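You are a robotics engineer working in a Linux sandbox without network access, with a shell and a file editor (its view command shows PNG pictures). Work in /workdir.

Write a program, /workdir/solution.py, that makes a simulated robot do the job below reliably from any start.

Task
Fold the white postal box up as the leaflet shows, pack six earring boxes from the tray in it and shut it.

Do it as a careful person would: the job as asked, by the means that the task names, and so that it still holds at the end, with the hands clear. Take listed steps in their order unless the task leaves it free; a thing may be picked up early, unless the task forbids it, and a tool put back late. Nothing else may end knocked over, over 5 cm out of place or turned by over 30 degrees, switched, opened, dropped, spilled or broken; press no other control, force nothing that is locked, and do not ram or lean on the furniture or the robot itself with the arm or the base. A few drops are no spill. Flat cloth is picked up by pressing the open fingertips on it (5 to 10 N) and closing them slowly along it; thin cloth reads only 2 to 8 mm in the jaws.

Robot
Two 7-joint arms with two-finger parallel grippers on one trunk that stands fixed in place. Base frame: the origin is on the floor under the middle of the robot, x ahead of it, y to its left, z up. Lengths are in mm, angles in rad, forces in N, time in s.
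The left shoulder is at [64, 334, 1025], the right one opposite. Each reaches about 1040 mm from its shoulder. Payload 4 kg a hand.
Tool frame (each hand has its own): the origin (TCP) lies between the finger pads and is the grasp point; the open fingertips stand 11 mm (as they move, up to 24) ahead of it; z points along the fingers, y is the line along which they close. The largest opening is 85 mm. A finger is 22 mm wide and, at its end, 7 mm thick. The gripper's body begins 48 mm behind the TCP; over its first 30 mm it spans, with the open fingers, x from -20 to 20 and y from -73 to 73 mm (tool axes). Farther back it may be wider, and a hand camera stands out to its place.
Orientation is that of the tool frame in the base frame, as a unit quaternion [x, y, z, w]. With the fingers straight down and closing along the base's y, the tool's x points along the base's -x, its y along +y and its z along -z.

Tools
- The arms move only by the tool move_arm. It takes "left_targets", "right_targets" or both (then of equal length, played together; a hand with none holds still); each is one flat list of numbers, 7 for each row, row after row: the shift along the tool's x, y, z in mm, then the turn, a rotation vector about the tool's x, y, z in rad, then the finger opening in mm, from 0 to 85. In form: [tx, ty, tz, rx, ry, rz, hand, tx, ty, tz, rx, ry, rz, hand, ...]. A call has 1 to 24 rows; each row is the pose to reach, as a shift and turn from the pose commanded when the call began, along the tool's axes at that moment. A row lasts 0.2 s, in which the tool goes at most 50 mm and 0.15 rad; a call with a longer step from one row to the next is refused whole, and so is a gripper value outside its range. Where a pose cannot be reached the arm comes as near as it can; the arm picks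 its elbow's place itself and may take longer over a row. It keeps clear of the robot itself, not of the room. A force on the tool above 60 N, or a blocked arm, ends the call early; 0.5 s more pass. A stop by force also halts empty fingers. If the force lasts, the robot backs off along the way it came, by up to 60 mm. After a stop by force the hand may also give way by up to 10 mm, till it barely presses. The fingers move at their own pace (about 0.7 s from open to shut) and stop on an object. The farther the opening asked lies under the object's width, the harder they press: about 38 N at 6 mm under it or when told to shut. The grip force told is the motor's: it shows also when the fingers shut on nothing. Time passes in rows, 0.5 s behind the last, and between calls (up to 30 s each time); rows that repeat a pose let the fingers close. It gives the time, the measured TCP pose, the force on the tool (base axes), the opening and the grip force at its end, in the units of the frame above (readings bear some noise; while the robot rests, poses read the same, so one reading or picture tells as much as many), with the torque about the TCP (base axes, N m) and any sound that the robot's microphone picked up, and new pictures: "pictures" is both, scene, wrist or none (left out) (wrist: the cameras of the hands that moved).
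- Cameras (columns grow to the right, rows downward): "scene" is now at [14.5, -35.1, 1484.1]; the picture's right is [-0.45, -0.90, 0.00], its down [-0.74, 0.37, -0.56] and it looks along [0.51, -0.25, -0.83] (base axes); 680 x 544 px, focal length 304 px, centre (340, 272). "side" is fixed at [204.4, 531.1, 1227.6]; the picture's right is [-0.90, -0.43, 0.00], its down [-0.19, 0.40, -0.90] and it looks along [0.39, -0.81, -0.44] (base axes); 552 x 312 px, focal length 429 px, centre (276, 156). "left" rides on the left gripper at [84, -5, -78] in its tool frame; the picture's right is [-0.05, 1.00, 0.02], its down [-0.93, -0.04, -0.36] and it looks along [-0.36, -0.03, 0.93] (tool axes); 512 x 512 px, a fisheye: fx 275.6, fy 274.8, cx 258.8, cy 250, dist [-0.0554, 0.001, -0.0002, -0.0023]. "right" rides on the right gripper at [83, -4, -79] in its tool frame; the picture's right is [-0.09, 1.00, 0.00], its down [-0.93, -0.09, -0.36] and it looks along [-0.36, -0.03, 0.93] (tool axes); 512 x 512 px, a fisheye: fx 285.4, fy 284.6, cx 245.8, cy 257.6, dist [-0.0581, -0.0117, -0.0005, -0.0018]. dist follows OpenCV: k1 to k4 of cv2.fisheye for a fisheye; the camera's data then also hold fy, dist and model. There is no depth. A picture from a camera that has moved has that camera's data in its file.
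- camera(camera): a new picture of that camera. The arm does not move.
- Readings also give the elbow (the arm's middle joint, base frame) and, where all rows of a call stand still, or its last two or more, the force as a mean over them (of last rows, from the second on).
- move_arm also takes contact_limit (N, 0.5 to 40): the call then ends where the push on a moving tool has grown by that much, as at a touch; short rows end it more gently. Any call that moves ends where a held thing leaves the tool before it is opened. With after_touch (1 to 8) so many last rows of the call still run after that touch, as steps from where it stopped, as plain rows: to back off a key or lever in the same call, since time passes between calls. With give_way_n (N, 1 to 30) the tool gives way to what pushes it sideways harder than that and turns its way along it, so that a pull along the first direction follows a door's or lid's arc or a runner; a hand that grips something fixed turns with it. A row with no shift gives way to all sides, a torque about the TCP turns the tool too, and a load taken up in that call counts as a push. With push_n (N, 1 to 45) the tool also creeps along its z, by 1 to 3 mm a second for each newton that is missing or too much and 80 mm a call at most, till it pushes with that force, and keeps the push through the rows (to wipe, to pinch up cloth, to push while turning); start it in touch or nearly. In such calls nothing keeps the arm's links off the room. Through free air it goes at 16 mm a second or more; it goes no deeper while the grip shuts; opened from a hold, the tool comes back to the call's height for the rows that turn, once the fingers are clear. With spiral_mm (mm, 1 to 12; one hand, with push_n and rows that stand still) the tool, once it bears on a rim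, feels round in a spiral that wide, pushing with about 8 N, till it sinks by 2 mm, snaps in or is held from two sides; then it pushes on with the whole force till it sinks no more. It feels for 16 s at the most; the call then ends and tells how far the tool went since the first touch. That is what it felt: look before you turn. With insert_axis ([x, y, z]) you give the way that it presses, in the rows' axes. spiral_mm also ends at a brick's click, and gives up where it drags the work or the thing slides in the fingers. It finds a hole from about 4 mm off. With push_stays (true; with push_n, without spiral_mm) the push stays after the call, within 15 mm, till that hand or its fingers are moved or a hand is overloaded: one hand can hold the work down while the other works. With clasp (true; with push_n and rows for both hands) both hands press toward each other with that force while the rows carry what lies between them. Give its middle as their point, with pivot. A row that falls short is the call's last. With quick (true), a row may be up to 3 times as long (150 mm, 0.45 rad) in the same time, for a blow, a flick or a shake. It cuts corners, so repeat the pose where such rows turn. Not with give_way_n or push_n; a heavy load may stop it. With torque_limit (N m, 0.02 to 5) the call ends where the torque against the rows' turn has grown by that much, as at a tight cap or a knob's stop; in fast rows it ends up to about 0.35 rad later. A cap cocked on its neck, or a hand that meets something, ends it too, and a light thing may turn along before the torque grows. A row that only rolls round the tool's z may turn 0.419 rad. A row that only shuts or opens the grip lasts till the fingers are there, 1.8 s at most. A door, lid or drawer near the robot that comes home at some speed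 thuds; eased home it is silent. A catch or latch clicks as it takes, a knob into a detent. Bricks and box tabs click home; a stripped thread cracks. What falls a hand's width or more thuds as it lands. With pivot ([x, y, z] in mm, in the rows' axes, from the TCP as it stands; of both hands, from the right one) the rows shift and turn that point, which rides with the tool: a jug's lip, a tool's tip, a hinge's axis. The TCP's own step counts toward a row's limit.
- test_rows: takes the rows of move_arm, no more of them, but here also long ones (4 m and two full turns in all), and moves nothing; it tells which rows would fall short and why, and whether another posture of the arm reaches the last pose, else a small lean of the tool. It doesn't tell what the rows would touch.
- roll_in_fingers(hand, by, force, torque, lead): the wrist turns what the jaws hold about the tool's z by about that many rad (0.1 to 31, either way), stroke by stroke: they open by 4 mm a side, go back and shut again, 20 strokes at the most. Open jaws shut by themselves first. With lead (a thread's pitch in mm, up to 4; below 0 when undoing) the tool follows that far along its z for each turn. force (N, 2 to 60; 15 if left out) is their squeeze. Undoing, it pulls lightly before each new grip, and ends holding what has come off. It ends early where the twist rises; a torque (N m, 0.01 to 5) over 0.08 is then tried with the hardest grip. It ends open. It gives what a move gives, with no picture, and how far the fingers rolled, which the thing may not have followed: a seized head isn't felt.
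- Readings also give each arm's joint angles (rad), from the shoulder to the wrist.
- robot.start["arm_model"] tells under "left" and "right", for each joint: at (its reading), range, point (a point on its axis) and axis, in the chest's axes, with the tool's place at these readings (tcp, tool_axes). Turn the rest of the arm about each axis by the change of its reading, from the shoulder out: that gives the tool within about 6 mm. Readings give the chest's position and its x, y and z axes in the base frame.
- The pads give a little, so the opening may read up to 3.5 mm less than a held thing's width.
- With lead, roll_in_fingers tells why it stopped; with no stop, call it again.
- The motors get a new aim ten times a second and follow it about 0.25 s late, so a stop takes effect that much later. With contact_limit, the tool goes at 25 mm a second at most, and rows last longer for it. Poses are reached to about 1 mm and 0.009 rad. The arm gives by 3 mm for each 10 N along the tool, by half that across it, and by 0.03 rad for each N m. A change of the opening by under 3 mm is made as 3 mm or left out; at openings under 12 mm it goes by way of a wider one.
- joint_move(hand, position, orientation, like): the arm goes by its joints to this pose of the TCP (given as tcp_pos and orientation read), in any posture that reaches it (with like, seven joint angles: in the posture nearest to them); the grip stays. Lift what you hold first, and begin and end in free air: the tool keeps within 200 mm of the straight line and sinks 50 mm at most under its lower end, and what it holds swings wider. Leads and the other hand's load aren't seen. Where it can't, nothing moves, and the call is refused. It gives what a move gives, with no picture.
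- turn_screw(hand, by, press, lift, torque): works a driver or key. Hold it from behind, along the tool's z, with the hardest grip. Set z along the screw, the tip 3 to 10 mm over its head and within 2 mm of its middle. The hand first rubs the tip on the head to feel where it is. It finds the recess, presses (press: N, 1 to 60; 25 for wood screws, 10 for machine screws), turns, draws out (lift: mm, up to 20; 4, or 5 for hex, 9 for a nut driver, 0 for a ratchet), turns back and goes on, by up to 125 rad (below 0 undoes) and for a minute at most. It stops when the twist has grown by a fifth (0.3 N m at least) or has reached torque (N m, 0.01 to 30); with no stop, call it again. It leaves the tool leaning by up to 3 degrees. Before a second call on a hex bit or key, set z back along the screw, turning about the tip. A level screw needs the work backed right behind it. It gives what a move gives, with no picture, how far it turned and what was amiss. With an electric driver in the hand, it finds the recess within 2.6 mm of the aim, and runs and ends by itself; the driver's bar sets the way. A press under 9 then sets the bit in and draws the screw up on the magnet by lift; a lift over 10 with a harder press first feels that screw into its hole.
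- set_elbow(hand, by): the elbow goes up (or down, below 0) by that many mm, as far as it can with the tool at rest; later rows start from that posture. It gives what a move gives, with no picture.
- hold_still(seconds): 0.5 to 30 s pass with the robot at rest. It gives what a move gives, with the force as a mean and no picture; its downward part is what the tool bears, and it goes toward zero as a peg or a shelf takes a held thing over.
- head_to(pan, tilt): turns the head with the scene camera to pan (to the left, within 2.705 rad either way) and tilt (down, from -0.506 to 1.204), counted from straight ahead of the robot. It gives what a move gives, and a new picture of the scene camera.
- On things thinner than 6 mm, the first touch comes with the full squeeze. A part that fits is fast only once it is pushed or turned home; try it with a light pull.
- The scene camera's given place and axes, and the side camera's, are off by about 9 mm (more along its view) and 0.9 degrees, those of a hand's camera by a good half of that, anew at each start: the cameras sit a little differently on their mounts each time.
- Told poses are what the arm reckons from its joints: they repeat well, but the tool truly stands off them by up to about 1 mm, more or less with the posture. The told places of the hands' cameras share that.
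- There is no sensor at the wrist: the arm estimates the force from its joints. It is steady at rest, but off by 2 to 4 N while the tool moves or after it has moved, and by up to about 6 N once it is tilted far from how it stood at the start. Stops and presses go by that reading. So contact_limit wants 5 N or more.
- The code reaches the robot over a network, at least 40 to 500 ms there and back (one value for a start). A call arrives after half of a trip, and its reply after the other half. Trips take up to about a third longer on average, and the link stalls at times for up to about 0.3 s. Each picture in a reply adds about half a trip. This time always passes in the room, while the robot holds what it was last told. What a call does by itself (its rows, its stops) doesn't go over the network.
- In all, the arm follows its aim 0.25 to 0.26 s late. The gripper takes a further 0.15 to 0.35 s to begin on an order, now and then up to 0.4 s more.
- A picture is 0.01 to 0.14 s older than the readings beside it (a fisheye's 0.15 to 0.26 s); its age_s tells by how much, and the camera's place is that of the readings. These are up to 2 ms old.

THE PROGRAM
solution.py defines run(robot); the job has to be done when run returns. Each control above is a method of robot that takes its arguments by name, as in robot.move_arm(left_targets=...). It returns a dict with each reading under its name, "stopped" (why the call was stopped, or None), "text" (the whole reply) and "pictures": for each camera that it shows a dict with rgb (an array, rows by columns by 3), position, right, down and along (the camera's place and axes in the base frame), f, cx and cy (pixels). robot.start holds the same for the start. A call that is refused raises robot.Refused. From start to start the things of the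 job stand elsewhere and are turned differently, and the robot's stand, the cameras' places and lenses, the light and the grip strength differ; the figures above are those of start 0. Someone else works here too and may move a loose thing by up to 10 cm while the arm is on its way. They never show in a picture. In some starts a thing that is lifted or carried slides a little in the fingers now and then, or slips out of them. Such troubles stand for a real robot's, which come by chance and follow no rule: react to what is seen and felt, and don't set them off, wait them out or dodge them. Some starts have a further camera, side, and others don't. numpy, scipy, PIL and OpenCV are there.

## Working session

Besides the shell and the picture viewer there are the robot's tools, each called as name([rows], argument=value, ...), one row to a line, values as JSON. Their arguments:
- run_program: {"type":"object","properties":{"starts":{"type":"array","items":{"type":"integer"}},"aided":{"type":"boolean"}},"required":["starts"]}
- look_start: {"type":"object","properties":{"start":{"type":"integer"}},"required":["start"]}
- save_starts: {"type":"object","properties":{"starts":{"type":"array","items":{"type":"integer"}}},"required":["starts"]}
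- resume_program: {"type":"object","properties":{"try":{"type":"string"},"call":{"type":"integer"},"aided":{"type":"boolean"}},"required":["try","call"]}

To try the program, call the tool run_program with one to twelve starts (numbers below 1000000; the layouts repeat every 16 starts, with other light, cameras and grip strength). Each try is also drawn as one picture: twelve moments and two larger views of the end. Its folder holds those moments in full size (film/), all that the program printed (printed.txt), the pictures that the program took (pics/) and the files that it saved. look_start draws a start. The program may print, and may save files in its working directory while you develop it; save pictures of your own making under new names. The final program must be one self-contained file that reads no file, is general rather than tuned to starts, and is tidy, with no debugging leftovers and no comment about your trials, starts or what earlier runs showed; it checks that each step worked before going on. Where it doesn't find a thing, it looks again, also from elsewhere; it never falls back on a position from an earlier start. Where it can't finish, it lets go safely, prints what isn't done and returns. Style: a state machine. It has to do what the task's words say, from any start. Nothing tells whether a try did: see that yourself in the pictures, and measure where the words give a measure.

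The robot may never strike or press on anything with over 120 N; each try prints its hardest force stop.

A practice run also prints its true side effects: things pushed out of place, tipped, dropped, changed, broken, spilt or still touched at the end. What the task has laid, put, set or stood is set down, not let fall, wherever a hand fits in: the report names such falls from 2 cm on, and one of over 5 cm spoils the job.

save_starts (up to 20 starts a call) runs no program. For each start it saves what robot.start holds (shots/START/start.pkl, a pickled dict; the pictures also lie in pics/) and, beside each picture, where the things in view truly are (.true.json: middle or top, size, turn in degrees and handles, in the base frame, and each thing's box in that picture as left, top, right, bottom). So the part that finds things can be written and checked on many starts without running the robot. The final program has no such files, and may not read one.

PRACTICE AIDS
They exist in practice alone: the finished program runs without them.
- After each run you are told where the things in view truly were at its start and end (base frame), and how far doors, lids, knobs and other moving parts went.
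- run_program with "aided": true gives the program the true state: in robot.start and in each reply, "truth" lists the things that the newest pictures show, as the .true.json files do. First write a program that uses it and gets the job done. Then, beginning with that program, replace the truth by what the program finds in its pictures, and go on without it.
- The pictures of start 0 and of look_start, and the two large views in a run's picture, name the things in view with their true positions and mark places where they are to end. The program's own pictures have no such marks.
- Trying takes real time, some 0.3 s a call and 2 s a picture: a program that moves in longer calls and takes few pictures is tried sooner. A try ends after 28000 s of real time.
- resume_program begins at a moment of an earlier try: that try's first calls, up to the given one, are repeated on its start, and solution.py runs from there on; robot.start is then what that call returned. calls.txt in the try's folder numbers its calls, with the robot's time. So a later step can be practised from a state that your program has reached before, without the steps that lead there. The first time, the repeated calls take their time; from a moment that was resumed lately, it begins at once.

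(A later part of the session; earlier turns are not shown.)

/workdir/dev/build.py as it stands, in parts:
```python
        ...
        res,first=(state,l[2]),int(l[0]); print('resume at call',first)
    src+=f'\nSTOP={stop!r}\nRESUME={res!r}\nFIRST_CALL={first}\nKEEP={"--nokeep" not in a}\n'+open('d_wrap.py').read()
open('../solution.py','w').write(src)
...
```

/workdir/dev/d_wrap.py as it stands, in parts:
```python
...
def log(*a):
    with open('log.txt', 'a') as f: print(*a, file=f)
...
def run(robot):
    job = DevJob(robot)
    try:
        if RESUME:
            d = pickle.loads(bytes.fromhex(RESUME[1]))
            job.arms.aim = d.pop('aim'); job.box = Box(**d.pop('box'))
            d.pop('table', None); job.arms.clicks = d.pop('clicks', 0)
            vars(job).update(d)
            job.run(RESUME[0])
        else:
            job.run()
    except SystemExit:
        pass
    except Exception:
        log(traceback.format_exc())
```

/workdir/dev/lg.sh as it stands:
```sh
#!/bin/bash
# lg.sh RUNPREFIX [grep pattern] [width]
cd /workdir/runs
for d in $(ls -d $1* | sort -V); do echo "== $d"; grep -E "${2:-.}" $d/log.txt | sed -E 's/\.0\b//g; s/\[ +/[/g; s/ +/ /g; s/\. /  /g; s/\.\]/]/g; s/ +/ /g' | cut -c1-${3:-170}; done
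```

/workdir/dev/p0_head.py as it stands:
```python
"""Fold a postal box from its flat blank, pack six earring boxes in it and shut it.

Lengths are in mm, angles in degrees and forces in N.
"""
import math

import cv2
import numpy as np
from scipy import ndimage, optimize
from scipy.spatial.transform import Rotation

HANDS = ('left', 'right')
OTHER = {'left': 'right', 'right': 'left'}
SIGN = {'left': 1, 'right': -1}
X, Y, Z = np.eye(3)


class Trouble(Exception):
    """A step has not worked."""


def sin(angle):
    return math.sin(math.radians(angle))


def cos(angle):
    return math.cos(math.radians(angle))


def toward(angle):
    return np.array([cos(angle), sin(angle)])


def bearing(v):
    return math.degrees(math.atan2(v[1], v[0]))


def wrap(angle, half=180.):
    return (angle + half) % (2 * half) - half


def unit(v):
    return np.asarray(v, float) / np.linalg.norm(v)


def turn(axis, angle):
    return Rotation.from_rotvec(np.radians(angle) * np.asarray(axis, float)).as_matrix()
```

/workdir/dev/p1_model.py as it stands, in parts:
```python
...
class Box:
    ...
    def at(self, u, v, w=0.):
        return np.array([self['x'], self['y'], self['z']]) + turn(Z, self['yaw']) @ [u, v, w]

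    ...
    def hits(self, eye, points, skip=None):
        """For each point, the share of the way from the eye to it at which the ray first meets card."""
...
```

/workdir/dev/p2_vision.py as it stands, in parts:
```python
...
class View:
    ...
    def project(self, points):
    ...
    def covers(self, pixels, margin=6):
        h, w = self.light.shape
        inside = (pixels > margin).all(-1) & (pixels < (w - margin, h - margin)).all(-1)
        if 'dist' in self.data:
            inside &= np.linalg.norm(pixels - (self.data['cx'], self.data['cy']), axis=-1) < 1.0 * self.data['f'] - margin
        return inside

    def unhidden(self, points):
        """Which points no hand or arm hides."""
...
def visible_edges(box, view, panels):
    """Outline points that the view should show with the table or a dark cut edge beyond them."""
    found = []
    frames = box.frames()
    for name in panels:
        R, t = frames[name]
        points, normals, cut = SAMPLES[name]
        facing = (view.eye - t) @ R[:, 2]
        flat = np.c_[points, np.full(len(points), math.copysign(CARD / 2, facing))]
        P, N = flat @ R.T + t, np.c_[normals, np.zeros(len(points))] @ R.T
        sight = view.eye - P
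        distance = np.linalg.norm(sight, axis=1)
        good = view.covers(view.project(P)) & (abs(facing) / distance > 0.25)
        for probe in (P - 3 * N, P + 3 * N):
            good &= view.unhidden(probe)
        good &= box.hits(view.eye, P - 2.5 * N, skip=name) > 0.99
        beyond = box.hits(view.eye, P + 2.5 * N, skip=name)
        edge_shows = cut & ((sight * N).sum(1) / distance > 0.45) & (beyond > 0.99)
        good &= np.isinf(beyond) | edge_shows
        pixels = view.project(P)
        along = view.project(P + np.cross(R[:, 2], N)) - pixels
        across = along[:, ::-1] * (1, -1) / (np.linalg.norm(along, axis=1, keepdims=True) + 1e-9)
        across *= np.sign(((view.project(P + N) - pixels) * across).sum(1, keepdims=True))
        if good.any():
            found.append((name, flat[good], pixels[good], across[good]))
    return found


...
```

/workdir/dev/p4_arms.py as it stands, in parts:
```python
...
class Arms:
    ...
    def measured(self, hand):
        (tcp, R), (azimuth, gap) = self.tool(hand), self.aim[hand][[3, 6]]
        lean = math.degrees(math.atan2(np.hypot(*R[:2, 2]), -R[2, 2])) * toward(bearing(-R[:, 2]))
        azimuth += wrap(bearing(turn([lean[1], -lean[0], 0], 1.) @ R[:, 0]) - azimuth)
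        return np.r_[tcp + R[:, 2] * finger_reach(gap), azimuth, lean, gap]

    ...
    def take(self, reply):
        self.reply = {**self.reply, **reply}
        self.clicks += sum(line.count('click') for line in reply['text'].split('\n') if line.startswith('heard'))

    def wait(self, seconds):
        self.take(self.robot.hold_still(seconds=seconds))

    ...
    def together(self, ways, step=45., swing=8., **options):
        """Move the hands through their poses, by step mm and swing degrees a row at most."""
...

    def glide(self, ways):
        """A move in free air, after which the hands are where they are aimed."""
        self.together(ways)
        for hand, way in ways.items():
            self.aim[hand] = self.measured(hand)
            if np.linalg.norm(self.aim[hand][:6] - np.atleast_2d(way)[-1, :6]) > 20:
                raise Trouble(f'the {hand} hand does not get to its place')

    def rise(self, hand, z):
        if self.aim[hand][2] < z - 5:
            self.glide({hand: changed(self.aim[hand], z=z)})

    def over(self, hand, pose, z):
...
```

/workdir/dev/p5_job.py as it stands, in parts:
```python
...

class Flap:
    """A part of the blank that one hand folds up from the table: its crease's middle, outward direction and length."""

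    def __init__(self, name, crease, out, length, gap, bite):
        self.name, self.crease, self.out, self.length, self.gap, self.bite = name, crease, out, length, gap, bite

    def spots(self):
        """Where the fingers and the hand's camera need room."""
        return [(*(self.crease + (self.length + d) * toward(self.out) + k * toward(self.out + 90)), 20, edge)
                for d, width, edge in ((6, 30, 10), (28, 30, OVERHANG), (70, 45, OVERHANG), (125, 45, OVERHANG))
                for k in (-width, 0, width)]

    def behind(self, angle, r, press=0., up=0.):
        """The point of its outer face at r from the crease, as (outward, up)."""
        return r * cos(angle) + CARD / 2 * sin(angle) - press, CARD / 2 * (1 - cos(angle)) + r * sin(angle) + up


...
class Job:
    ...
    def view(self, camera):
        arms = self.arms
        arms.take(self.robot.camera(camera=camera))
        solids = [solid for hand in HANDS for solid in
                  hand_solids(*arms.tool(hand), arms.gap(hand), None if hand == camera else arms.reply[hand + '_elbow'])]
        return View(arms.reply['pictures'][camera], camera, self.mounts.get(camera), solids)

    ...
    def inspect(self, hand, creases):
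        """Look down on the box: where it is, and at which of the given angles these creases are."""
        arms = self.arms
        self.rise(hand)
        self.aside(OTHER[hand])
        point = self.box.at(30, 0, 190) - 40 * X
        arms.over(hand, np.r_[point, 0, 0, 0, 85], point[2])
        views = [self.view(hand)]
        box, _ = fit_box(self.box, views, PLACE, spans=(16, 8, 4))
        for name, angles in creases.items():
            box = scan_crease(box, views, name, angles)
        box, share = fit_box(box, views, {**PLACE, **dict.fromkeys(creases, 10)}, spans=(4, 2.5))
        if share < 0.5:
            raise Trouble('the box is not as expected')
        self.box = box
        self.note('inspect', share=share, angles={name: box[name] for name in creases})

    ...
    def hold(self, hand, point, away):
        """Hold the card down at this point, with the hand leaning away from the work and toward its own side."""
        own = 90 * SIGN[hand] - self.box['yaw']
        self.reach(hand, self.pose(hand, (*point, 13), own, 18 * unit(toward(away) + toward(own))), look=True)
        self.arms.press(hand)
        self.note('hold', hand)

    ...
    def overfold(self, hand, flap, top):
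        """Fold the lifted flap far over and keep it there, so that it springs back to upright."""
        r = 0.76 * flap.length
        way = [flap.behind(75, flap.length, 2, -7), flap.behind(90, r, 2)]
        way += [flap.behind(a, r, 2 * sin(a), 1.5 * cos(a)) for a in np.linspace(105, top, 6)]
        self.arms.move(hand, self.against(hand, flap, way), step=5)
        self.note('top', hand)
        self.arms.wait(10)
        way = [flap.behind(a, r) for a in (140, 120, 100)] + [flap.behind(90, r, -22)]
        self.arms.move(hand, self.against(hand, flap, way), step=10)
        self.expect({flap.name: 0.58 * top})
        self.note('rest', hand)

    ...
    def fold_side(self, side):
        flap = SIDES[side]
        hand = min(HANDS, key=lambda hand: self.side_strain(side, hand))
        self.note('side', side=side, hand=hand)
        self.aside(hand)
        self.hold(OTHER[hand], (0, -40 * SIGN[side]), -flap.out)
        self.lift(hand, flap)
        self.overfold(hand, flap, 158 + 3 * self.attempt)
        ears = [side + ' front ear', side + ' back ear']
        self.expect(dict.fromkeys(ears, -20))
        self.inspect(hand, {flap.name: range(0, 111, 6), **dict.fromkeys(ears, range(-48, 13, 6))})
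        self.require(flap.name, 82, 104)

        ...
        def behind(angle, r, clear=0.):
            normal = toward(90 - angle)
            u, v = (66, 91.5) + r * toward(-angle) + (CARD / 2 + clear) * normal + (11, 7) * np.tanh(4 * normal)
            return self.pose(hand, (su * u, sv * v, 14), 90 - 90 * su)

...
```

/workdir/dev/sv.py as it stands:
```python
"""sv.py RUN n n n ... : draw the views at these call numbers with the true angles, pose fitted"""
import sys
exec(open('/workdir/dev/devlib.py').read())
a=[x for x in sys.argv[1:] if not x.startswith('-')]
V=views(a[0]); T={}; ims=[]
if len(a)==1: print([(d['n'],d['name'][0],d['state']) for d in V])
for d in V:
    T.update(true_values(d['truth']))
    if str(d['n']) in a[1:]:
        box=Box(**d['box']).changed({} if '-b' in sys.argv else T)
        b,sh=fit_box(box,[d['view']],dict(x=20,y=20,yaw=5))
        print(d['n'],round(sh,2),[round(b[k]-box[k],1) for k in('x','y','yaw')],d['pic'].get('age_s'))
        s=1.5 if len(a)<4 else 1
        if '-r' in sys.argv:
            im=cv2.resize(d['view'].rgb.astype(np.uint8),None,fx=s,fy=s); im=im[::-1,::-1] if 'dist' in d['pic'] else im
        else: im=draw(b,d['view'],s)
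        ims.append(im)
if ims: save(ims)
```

View /tmp/m.png

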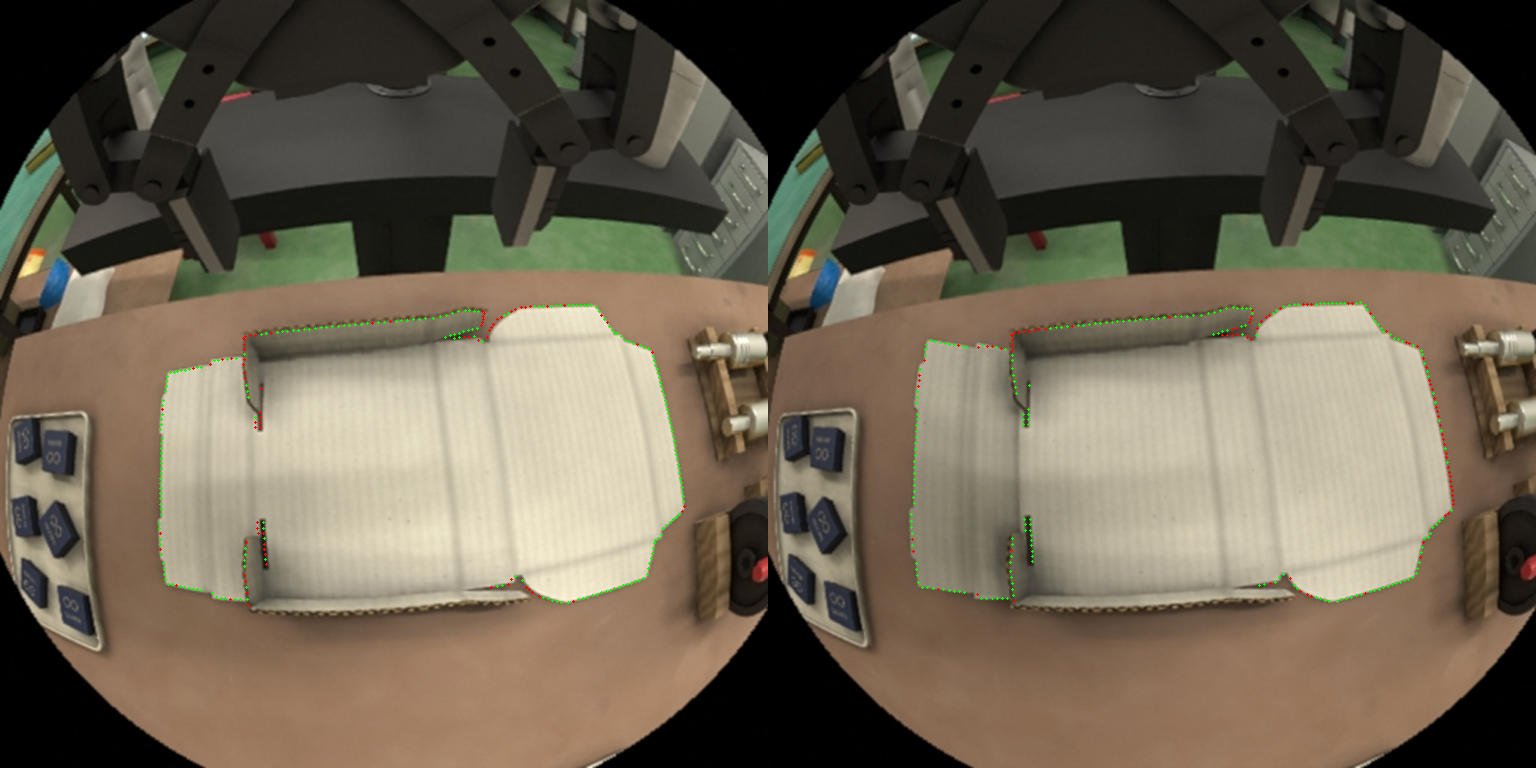

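```bash
cd /workdir/dev; cat > ed.py <<'E'
def rep(f,*pairs):
    s=open(f).read()
    for a,b in zip(pairs[::2],pairs[1::2]):
        assert s.count(a)==1,(f,s.count(a),a)
        s=s.replace(a,b)
    open(f,'w').write(s)
def cut(f,a,b,new):
    s=open(f).read(); i=s.index(a); j=s.index(b,i+1) if b else len(s)
    open(f,'w').write(s[:i]+new+s[j:])
E
python3 - <<'E'
from ed import *
cut('p2_vision.py',"        sight = view.eye - P\n","        if good.any():",'''        sight = (view.eye - P) / np.linalg.norm(view.eye - P, axis=1, keepdims=True)
        edge_shows = cut & ((sight * N).sum(1) > 0.45)
        out = N - edge_shows[:, None] * np.sign(facing) * R[:, 2]
        pixels = view.project(P)
        before, beyond = box.hits(view.eye, P - 2.5 * out), box.hits(view.eye, P + 2.5 * N, skip=name)
        good = view.covers(pixels) & view.unhidden(P - 3 * out) & view.unhidden(P + 3 * out)
        good &= (before > 0.99) & np.isfinite(before)
        good &= np.where(edge_shows, beyond > 0.99, np.isinf(beyond) & (np.abs(sight @ R[:, 2]) > 0.25))
        along = view.project(P + np.cross(R[:, 2], N)) - pixels
        across = along[:, ::-1] * (1, -1) / (np.linalg.norm(along, axis=1, keepdims=True) + 1e-9)
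        across *= np.sign(((view.project(P + out) - pixels) * across).sum(1, keepdims=True))
''')
cut('p4_arms.py',"    def glide(self","    def rise(self",'''    def glide(self, ways):
        """A move in free air, after which the hands are where they are aimed."""
        for _ in range(2):
            self.together(ways)
            self.aim.update({hand: self.measured(hand) for hand in ways})
            ends = {hand: np.atleast_2d(way)[-1] for hand, way in ways.items()}
            ways = {hand: end for hand, end in ends.items() if np.linalg.norm(self.aim[hand] - end) > 15}
            if not ways:
                return
        raise Trouble('a hand does not get to its place')

''')
rep('p5_job.py',"""        arms.take(self.robot.camera(camera=camera))
""","""        arms.wait(0.5)
        arms.take(self.robot.camera(camera=camera))
""","self.box.at(30, 0, 190) - 40 * X","self.box.at(20, 0, 180) - 75 * X",
"18 * unit(toward(away) + toward(own))","20 * unit(0.4 * toward(away) + toward(own))",
"""        self.hold(OTHER[hand], (0, -40 * SIGN[side]), -flap.out)
""","""        apart = SIGN[hand] * sin(self.box['yaw'])
        flap = dataclasses.replace(flap, crease=(20 * apart, flap.crease[1]))
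        self.hold(OTHER[hand], (-40 * apart, -40 * SIGN[side]), -flap.out)
""",
"""        way += [flap.behind(a, r, 2 * sin(a), 1.5 * cos(a)) for a in np.linspace(105, top, 6)]""",
"""        way += [flap.behind(a, r - 5 * cos(a), 2 * sin(a), 1.5 * cos(a)) for a in np.linspace(105, top, 6)]""",
"158 + 3 * self.attempt","162 + 3 * self.attempt")
cut('p5_job.py',"class Flap:","    def spots",'''@dataclasses.dataclass
class Flap:
    """A part of the blank that one hand folds up from the table."""
    name: str
    crease: tuple  # the point of its crease at which the hand works
    out: float  # the way in which it lies from there
    length: float
    gap: float  # the opening of the hand
    bite: float  # how far the hand is aimed into its cut edge

''')
rep('p0_head.py',"import math\n","import dataclasses\nimport math\n")
rep('d_wrap.py',"log(traceback.format_exc())","log('FAIL', traceback.format_exc().strip().split('\\n')[-1], [(f.name, f.lineno) for f in traceback.extract_tb(__import__('sys').exc_info()[2])][2:])")
E
python3 sv.py 043_start0 118 138; ./build.py
```

```text
118 0.79 [np.float64(0.4), np.float64(-1.8), np.float64(-0.4)] 0.245
138 0.71 [np.float64(-0.8), np.float64(-0.4), np.float64(-0.6)] 0.237
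```

run_program(starts=[2,4,7,15], aided=true)

```text
start 2: the program ran to its end; ended at 242 s after 106 calls; force stops 0; side effects: none; picture: runs/044_start2/film.png
truly, at the start (base frame, mm): white postal box middle [430.0, -87.0, 735.0], turned -81.0 degrees; earring box middle [473.0, -246.0, 745.0], turned 84.0 degrees; white postal box inside top [432.0, -87.0, 736.0], turned -81.0 degrees; earring box middle [468.0, -315.0, 745.0], turned 70.0 degrees; earring box middle [388.0, -338.0, 745.0], turned -76.0 degrees; earring box middle [535.0, -316.0, 745.0], turned -29.0 degrees; earring box middle [538.0, -250.0, 745.0], turned -132.0 degrees; earring box middle [403.0, -260.0, 745.0], turned 129.0 degrees; white postal box left side middle [413.0, 22.0, 735.0], turned to 0.0 degrees (shut 90.0, open 0.0); white postal box left front ear middle [326.0, 7.0, 735.0], turned to -0.0 degrees (shut 90.0, open 0.0); white postal box front wall middle [344.0, -101.0, 735.0], turned to 0.0 degrees (shut 90.0, open 0.0); white postal box wall top middle [322.0, -105.0, 735.0], turned to -0.0 degrees (shut 90.0, open 0.0); white postal box left back ear middle [499.0, 35.0, 734.0], turned to 0.0 degrees (shut 90.0, open 0.0); white postal box inner wall middle [301.0, -108.0, 735.0], turned to -0.0 degrees (shut 90.0, open 0.0); white postal box back wall middle [517.0, -73.0, 734.0], turned to -0.0 degrees (shut 90.0, open 0.0); tray middle [469.0, -292.0, 738.0], turned -85.0 degrees
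truly, at the end (base frame, mm): white postal box middle [449.0, -26.0, 734.0], turned -1.0 degrees; earring box middle [473.0, -247.0, 745.0], turned 84.0 degrees; white postal box inside top [449.0, -25.0, 736.0], turned -1.0 degrees; earring box middle [468.0, -316.0, 745.0], turned 71.0 degrees; earring box middle [388.0, -339.0, 745.0], turned -76.0 degrees; earring box middle [535.0, -317.0, 745.0], turned -29.0 degrees; earring box middle [538.0, -251.0, 745.0], turned -131.0 degrees; earring box middle [403.0, -261.0, 745.0], turned 130.0 degrees; white postal box left side middle [358.0, -25.0, 753.0], turned to 89.8 degrees (shut 90.0, open 0.0); white postal box left back ear middle [346.0, 58.0, 753.0], turned to -39.2 degrees (shut 90.0, open 0.0); white postal box left front ear middle [342.0, -108.0, 753.0], turned to -39.2 degrees (shut 90.0, open 0.0); white postal box back wall middle [451.0, 61.0, 734.0], turned to -0.0 degrees (shut 90.0, open 0.0); white postal box front wall middle [448.0, -114.0, 735.0], turned to 0.2 degrees (shut 90.0, open 0.0); white postal box right side middle [542.0, -28.0, 753.0], turned to 88.0 degrees (shut 90.0, open 0.0); white postal box wall top middle [447.0, -136.0, 735.0], turned to 0.0 degrees (shut 90.0, open 0.0); white postal box left lid wing middle [352.0, 148.0, 735.0], turned to 0.0 degrees (shut 90.0, open 0.0)
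truly, parts that move: white postal box left side turns from 90 (shut) to 0 (open) degrees: 0 at the start, 0 to 157.7 on the way, 89.8 at the end; white postal box left front ear turns from 90 (shut) to 0 (open) degrees: -0 at the start, -70.1 to -0 on the way, -39.2 at the end; white postal box front wall turns from 90 (shut) to 0 (open) degrees: 0 at the start, 0 to 0.2 on the way, 0.2 at the end; white postal box wall top turns from 90 (shut) to 0 (open) degrees: -0 at the start, -0 to -0 on the way, 0 at the end; white postal box left back ear turns from 90 (shut) to 0 (open) degrees: 0 at the start, -70.1 to 0 on the way, -39.2 at the end; white postal box inner wall turns from 90 (shut) to 0 (open) degrees: -0 at the start, -0 to -0 on the way, 0 at the end; white postal box back wall turns from 90 (shut) to 0 (open) degrees: -0 at the start, -0.1 to -0 on the way, -0 at the end; white postal box right front ear turns from 90 (shut) to 0 (open) degrees: -0 at the start, -37.7 to 0.2 on the way, -17.5 at the end

start 4: the program ran to its end; ended at 348 s after 140 calls; force stops 0; side effects: none; picture: runs/044_start4/film.png
truly, at the start (base frame, mm): white postal box middle [459.0, -122.0, 732.0], turned 128.0 degrees; earring box middle [534.0, -319.0, 742.0], turned -163.0 degrees; white postal box inside top [458.0, -123.0, 733.0], turned 128.0 degrees; earring box middle [407.0, -383.0, 742.0], turned -134.0 degrees; earring box middle [482.0, -428.0, 742.0], turned 63.0 degrees; earring box middle [543.0, -392.0, 742.0], turned 170.0 degrees; earring box middle [420.0, -447.0, 742.0], turned 91.0 degrees; earring box middle [472.0, -351.0, 742.0], turned -38.0 degrees; white postal box right side middle [391.0, -36.0, 732.0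], turned to 0.0 degrees (shut 90.0, open 0.0); white postal box right back ear middle [323.0, -90.0, 732.0], turned to 0.0 degrees (shut 90.0, open 0.0); white postal box right front ear middle [460.0, 19.0, 732.0], turned to 0.0 degrees (shut 90.0, open 0.0); tray middle [476.0, -389.0, 736.0], turned -71.0 degrees; white postal box back wall middle [391.0, -177.0, 732.0], turned to -0.0 degrees (shut 90.0, open 0.0); white postal box front wall middle [528.0, -68.0, 732.0], turned to -0.0 degrees (shut 90.0, open 0.0); white postal box right lid wing middle [262.0, -151.0, 732.0], turned to 0.0 degrees (shut 90.0, open 0.0); white postal box wall top middle [545.0, -54.0, 732.0], turned to -0.0 degrees (shut 90.0, open 0.0)
truly, at the end (base frame, mm): white postal box middle [447.0, -96.0, 732.0], turned 0.0 degrees; earring box middle [534.0, -319.0, 742.0], turned -163.0 degrees; white postal box inside top [448.0, -94.0, 733.0], turned 0.0 degrees; earring box middle [407.0, -384.0, 742.0], turned -134.0 degrees; earring box middle [482.0, -428.0, 742.0], turned 63.0 degrees; earring box middle [543.0, -392.0, 742.0], turned 170.0 degrees; earring box middle [420.0, -447.0, 742.0], turned 91.0 degrees; earring box middle [472.0, -351.0, 742.0], turned -38.0 degrees; white postal box left side middle [357.0, -96.0, 750.0], turned to 92.5 degrees (shut 90.0, open 0.0); white postal box left back ear middle [344.0, -13.0, 751.0], turned to -38.6 degrees (shut 90.0, open 0.0); white postal box left front ear middle [379.0, -158.0, 749.0], turned to 97.8 degrees (shut 90.0, open 0.0); white postal box back wall middle [448.0, -8.0, 732.0], turned to -0.0 degrees (shut 90.0, open 0.0); white postal box front wall middle [447.0, -184.0, 732.0], turned to 0.0 degrees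 (shut 90.0, open 0.0); white postal box right front ear middle [515.0, -159.0, 749.0], turned to 97.2 degrees (shut 90.0, open 0.0); white postal box right side middle [538.0, -97.0, 750.0], turned to 92.5 degrees (shut 90.0, open 0.0); white postal box wall top middle [447.0, -206.0, 732.0], turned to 0.0 degrees (shut 90.0, open 0.0)
truly, parts that move: white postal box right side turns from 90 (shut) to 0 (open) degrees: 0 at the start, 0 to 158.1 on the way, 92.5 at the end; white postal box right back ear turns from 90 (shut) to 0 (open) degrees: 0 at the start, -71.5 to 0 on the way, -40.2 at the end; white postal box right front ear turns from 90 (shut) to 0 (open) degrees: 0 at the start, -71.5 to 163.2 on the way, 97.2 at the end; white postal box back wall turns from 90 (shut) to 0 (open) degrees: -0 at the start, -0.3 to 0.3 on the way, -0 at the end; white postal box front wall turns from 90 (shut) to 0 (open) degrees: -0 at the start, -0 to 0.2 on the way, 0 at the end; white postal box right lid wing turns from 90 (shut) to 0 (open) degrees: 0 at the start, 0 to 0 on the way, 0 at the end; white postal box wall top turns from 90 (shut) to 0 (open) degrees: -0 at the start, -0 to -0 on the way, 0 at the end; white postal box left lid wing turns from 90 (shut) to 0 (open) degrees: 0 at the start, 0 to 0 on the way, 0 at the end

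start 7: the program ran to its end; ended at 312 s after 139 calls; force stops 0; side effects: none; picture: runs/044_start7/film.png
truly, at the start (base frame, mm): white postal box middle [608.0, -100.0, 734.0], turned 5.0 degrees; earring box middle [533.0, -395.0, 744.0], turned 91.0 degrees; white postal box inside top [607.0, -99.0, 735.0], turned 5.0 degrees; earring box middle [530.0, -317.0, 744.0], turned -156.0 degrees; earring box middle [598.0, -316.0, 744.0], turned -173.0 degrees; earring box middle [590.0, -392.0, 744.0], turned 79.0 degrees; earring box middle [684.0, -392.0, 744.0], turned 172.0 degrees; earring box middle [656.0, -300.0, 744.0], turned 166.0 degrees; white postal box left back ear middle [491.0, -23.0, 734.0], turned to 0.0 degrees (shut 90.0, open 0.0); white postal box left side middle [498.0, -110.0, 734.0], turned to 0.0 degrees (shut 90.0, open 0.0); white postal box left lid wing middle [492.0, 63.0, 734.0], turned to 0.0 degrees (shut 90.0, open 0.0); white postal box left front ear middle [506.0, -198.0, 734.0], turned to 0.0 degrees (shut 90.0, open 0.0); white postal box back wall middle [600.0, -13.0, 734.0], turned to -0.0 degrees (shut 90.0, open 0.0); white postal box lid middle [593.0, 69.0, 734.0], turned to -0.0 degrees (shut 90.0, open 0.0); tray middle [604.0, -344.0, 738.0], turned 90.0 degrees; spray bottle trigger middle [210.0, -706.0, 978.0], turned to -0.0 degrees (shut 0.0, open 20.0)
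truly, at the end (base frame, mm): white postal box middle [541.0, -55.0, 734.0], turned -1.0 degrees; earring box middle [533.0, -395.0, 744.0], turned 91.0 degrees; white postal box inside top [541.0, -53.0, 735.0], turned -1.0 degrees; earring box middle [530.0, -317.0, 744.0], turned -156.0 degrees; earring box middle [598.0, -316.0, 744.0], turned -173.0 degrees; earring box middle [590.0, -392.0, 744.0], turned 79.0 degrees; earring box middle [684.0, -392.0, 744.0], turned 172.0 degrees; earring box middle [656.0, -300.0, 744.0], turned 166.0 degrees; white postal box left side middle [450.0, -53.0, 753.0], turned to 92.5 degrees (shut 90.0, open 0.0); white postal box left back ear middle [438.0, 29.0, 753.0], turned to -39.0 degrees (shut 90.0, open 0.0); white postal box left front ear middle [471.0, -116.0, 751.0], turned to 97.6 degrees (shut 90.0, open 0.0); white postal box back wall middle [542.0, 33.0, 734.0], turned to -0.0 degrees (shut 90.0, open 0.0); white postal box front wall middle [539.0, -142.0, 734.0], turned to 0.2 degrees (shut 90.0, open 0.0); white postal box right side middle [630.0, -56.0, 752.0], turned to 95.2 degrees (shut 90.0, open 0.0); white postal box right front ear middle [607.0, -120.0, 750.0], turned to 95.0 degrees (shut 90.0, open 0.0); white postal box wall top middle [538.0, -164.0, 734.0], turned to -0.0 degrees (shut 90.0, open 0.0)
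truly, parts that move: white postal box left back ear turns from 90 (shut) to 0 (open) degrees: 0 at the start, -70.2 to 0 on the way, -39 at the end; white postal box left side turns from 90 (shut) to 0 (open) degrees: 0 at the start, 0 to 157.8 on the way, 92.5 at the end; white postal box left lid wing turns from 90 (shut) to 0 (open) degrees: 0 at the start, 0 to 0 on the way, 0 at the end; white postal box left front ear turns from 90 (shut) to 0 (open) degrees: 0 at the start, -70.2 to 164.6 on the way, 97.6 at the end; white postal box back wall turns from 90 (shut) to 0 (open) degrees: -0 at the start, -0.1 to -0 on the way, -0 at the end; white postal box lid turns from 90 (shut) to 0 (open) degrees: -0 at the start, -0 to 0.1 on the way, 0 at the end; spray bottle trigger turns from 0 (shut) to 20 (open) degrees: -0 at the start, -0 to -0 on the way, -0 at the end; white postal box lid flap turns from 90 (shut) to 0 (open) degrees: 0 at the start, 0 to 0 on the way, -0 at the end

start 15: the program ran to its end; ended at 337 s after 139 calls; force stops 0; side effects: none; picture: runs/044_start15/film.png
truly, at the start (base frame, mm): white postal box middle [435.0, 22.0, 749.0], turned -40.0 degrees; earring box middle [477.0, -218.0, 760.0], turned 115.0 degrees; white postal box inside top [436.0, 23.0, 751.0], turned -40.0 degrees; earring box middle [611.0, -289.0, 760.0], turned 38.0 degrees; earring box middle [532.0, -298.0, 760.0], turned 164.0 degrees; earring box middle [467.0, -283.0, 760.0], turned -119.0 degrees; earring box middle [546.0, -224.0, 760.0], turned -74.0 degrees; earring box middle [608.0, -222.0, 760.0], turned -31.0 degrees; white postal box front wall middle [379.0, -46.0, 749.0], turned to -0.0 degrees (shut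 90.0, open 0.0); white postal box wall top middle [365.0, -62.0, 749.0], turned to -0.0 degrees (shut 90.0, open 0.0); white postal box inner wall middle [351.0, -79.0, 749.0], turned to 0.0 degrees (shut 90.0, open 0.0); white postal box left front ear middle [294.0, 24.0, 749.0], turned to 0.0 degrees (shut 90.0, open 0.0); white postal box left side middle [350.0, 92.0, 749.0], turned to 0.0 degrees (shut 90.0, open 0.0); white postal box back wall middle [491.0, 90.0, 749.0], turned to -0.0 degrees (shut 90.0, open 0.0); white postal box right front ear middle [463.0, -116.0, 749.0], turned to 0.0 degrees (shut 90.0, open 0.0); white postal box right side middle [520.0, -48.0, 749.0], turned to 0.0 degrees (shut 90.0, open 0.0)
truly, at the end (base frame, mm): white postal box middle [417.0, 25.0, 750.0], turned 4.0 degrees; earring box middle [477.0, -218.0, 760.0], turned 115.0 degrees; white postal box inside top [417.0, 27.0, 751.0], turned 4.0 degrees; earring box middle [611.0, -289.0, 760.0], turned 38.0 degrees; earring box middle [532.0, -298.0, 760.0], turned 164.0 degrees; earring box middle [467.0, -283.0, 760.0], turned -119.0 degrees; earring box middle [546.0, -224.0, 760.0], turned -74.0 degrees; earring box middle [608.0, -222.0, 760.0], turned -31.0 degrees; white postal box left side middle [327.0, 19.0, 768.0], turned to 92.5 degrees (shut 90.0, open 0.0); white postal box left back ear middle [308.0, 100.0, 768.0], turned to -38.9 degrees (shut 90.0, open 0.0); white postal box left front ear middle [353.0, -42.0, 767.0], turned to 97.2 degrees (shut 90.0, open 0.0); white postal box back wall middle [411.0, 113.0, 750.0], turned to 0.0 degrees (shut 90.0, open 0.0); white postal box front wall middle [423.0, -62.0, 749.0], turned to -0.0 degrees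 (shut 90.0, open 0.0); white postal box right side middle [508.0, 31.0, 768.0], turned to 92.0 degrees (shut 90.0, open 0.0); white postal box left lid wing middle [305.0, 191.0, 750.0], turned to 0.0 degrees (shut 90.0, open 0.0); white postal box right front ear middle [489.0, -33.0, 767.0], turned to 97.0 degrees (shut 90.0, open 0.0)
truly, parts that move: white postal box front wall turns from 90 (shut) to 0 (open) degrees: -0 at the start, -0 to 0.1 on the way, -0 at the end; white postal box wall top turns from 90 (shut) to 0 (open) degrees: -0 at the start, -0 to -0 on the way, 0 at the end; white postal box inner wall turns from 90 (shut) to 0 (open) degrees: 0 at the start, 0 to 0 on the way, -0 at the end; white postal box left front ear turns from 90 (shut) to 0 (open) degrees: 0 at the start, -69.6 to 163.7 on the way, 97.2 at the end; white postal box left side turns from 90 (shut) to 0 (open) degrees: 0 at the start, 0 to 157.5 on the way, 92.5 at the end; white postal box back wall turns from 90 (shut) to 0 (open) degrees: -0 at the start, -0 to 0.1 on the way, 0 at the end; white postal box right front ear turns from 90 (shut) to 0 (open) degrees: 0 at the start, -61.2 to 163.9 on the way, 97 at the end; white postal box right side turns from 90 (shut) to 0 (open) degrees: 0 at the start, 0 to 155 on the way, 92 at the end
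```

```bash
cd /workdir/dev; ./lg.sh 044 'inspect|FAIL|note|lift| top|rolled|locked'
```

```text
== 044_start2
#54 t=113 lift | l [3.1 123.9 30.6] e=[-0.9 5.1 1.3] f=[-3.2 9.6 5.4] g=50 || {ls=55.8}
#55 t=117 top | l [4.1 77.8 19 ] e=[-0.1 6.8 7.4] f=[-4.4 16.1 16.1] g=51.7 || {ls=145.9 lbe=-23.8 lfe=-23.8}
#63 t=143 inspect share=0.86 angles={ls=92.7 lfe=-48 lbe=-41.3} ERR 1.1,-0.3,-0
#79 t=178 inspect share=0.71 angles={ls=89.1} ERR -0.3,-0.4,-0.7
#97 t=214 lift | r [-20.9 -122.2 30.5] e=[3.4 -1 1.2] f=[6.2 -0.7 0.9] g=50.3 || {x=449 rs=58}
#98 t=218 top | r [-20.3 -78.7 21 ] e=[7.6 -0.4 9.4] f=[5.7 -1.7 13.2] g=51.2 || {rs=141.7 rfe=-13.7 rbe=-13.6}
#106 t=242 inspect share=0.69 angles={rs=54.7 rfe=-22.5 rbe=-18.9} ERR 0.2,-1.1,-0.3
FAIL <run_path>.Trouble: the right side stands at 55 degrees [('fold_second_side', 943), ('fold_side', 851), ('require', 731)]
== 044_start4
#54 t=116 lift | l [-12.1 -124.3 29.6] e=[-3.7 4 0.3] f=[-6.9 7.6 4.8] g=50 || {rs=55.2}
#55 t=120 top | l [-12.9 -78.6 17.8] e=[-4.4 6.1 6.2] f=[-11.8 13.9 17.2] g=52 || {rs=146.4 rfe=-25.3 rbe=-25.2}
#63 t=147 inspect share=0.93 angles={rs=93.4 rfe=-48 rbe=-48} ERR -1,-0.6,0.5
#79 t=184 inspect share=0.86 angles={rs=89} ERR 0.2,-0.4,0.3 || {y=-95}
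#97 t=225 lift | l [20.6 125.6 29 ] e=[-6.8 0.6 -0.3] f=[-8.9 2.8 3.5] g=50.8 || {x=447 ls=52.4}
#98 t=230 top | l [19.3 78.2 18.1] e=[-7.1 -0.8 6.5] f=[-13.9 2.9 15.1] g=52 || {ls=146.7 lbe=-27.7 lfe=-27.7}
#106 t=258 inspect share=0.84 angles={ls=93.3 lfe=-48 lbe=-39.5} ERR -0.2,-0.2,-0.1
#119 t=287 ear top | r [-51.8 74.1 13.9] e=[0.1 -0 -0.1] f=[1 0.2 -1.1] g=0 || {lfe=163 ls=80.2}
#129 t=316 ear top | r [-51.9 -74.5 14.5] e=[0.3 -0.2 0.5] f=[-1.6 -1.5 -2.2] g=0 || {rfe=163.2 rs=81.7}
#140 t=347 inspect share=0.80 angles={ls=91.9 rs=91.1 lfe=-40 rfe=96.8} ERR 0.2,-0.6,-0.3
FAIL <run_path>.Trouble: the left front ear stands at -40 degrees [('fold_front_ears', 957), ('require', 731)]
== 044_start7
#56 t=108 lift | l [20.1 126.3 28.9] e=[-7.5 -0.5 -0.4] f=[-11.3 3.1 4.8] g=49.9 || {yaw=94 ls=49.2}
#57 t=112 top | l [18.4 79.9 19.4] e=[-8.6 -2.3 7.8] f=[-15.4 3.8 14.9] g=51.2 || {ls=144.4 lbe=-20.1 lfe=-20.1}
#65 t=138 inspect share=0.84 angles={ls=94.2 lfe=-48 lbe=-38.5} ERR 0.2,-0.3,0.2
#80 t=169 inspect share=0.76 angles={ls=91.2} ERR 0.8,-1.5,-0.1 || {x=540 z=732}
#97 t=200 lift | r [-20.4 -122.6 29.3] e=[3.8 -0.4 0 ] f=[6.6 -0.9 0 ] g=49.6 || {y=-52 rs=57.3}
#98 t=204 top | r [-20.3 -79.2 21.3] e=[8.1 -0.3 9.7] f=[5.5 -2.4 11.4] g=50.6 || {rs=140.8 rfe=-11.9 rbe=-11.8}
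#106 t=228 inspect share=0.75 angles={rs=85.7 rfe=-13.8 rbe=-13.3} ERR -0.7,0.3,-0.2
#119 t=255 ear top | r [-51.2 73.8 14.6] e=[0.5 0.6 0.6] f=[-1.1 -2.3 -0.1] g=0 || {y=-54 lfe=164.6 ls=80.7}
#128 t=282 ear top | r [-52.3 -74.1 13.3] e=[-0.1 -0.5 -0.7] f=[-2 -0.9 0 ] g=0 || {rfe=158.3 rs=76.9}
#139 t=312 inspect share=0.77 angles={ls=88.9 rs=94.7 lfe=2.3 rfe=92.4} ERR -0.1,1,-0.3
FAIL <run_path>.Trouble: the left front ear stands at 2 degrees [('fold_front_ears', 957), ('require', 731)]
== 044_start15
#55 t=117 lift | r [-15.6 -125.3 29.7] e=[4.9 -4.3 0.4] f=[4.5 -1.9 2.4] g=50.5 || {rs=53.2}
#56 t=122 top | r [-14.7 -79.7 20 ] e=[7 -5 8.4] f=[4.4 -8.6 18.2] g=46.5 || {y=21 rs=145.8 rfe=-25.1 rbe=-25}
#63 t=144 inspect share=0.82 angles={rs=91 rfe=-32.4 rbe=-48} ERR 0.3,-0.3,-0.2
#78 t=177 inspect share=0.88 angles={rs=89.7} ERR 0.4,0.2,0.1
#97 t=221 lift | l [20.4 124.6 29.1] e=[-5.8 0 -0.2] f=[-9.7 0 3.3] g=50.5 || {yaw=94 ls=52.1}
#98 t=226 top | l [18.2 77.3 18.5] e=[-6 -2.2 6.9] f=[-12.2 -2.2 17.3] g=43.1 || {x=417 y=27 ls=148.7 lbe=-33.5 lfe=-33.6}
#106 t=252 inspect share=0.83 angles={ls=93.2 lfe=-48 lbe=-40} ERR -0,0.1,0.1
#118 t=278 ear top | r [-51.8 73.3 14.3] e=[0.9 0.1 0.3] f=[-0.6 -1.4 1.3] g=0 || {lfe=163.7 ls=82.6}
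#127 t=307 ear top | r [-51.5 -73.9 13.6] e=[-0.3 0.3 -0.4] f=[-0.9 0.1 -0.2] g=0 || {rfe=163.9 rs=82}
#139 t=337 inspect share=0.72 angles={ls=92.6 rs=90.8 lfe=-40 rfe=97.9} ERR 0.1,-1.7,-0.2
FAIL <run_path>.Trouble: the left front ear stands at -40 degrees [('fold_front_ears', 957), ('require', 731)]
```

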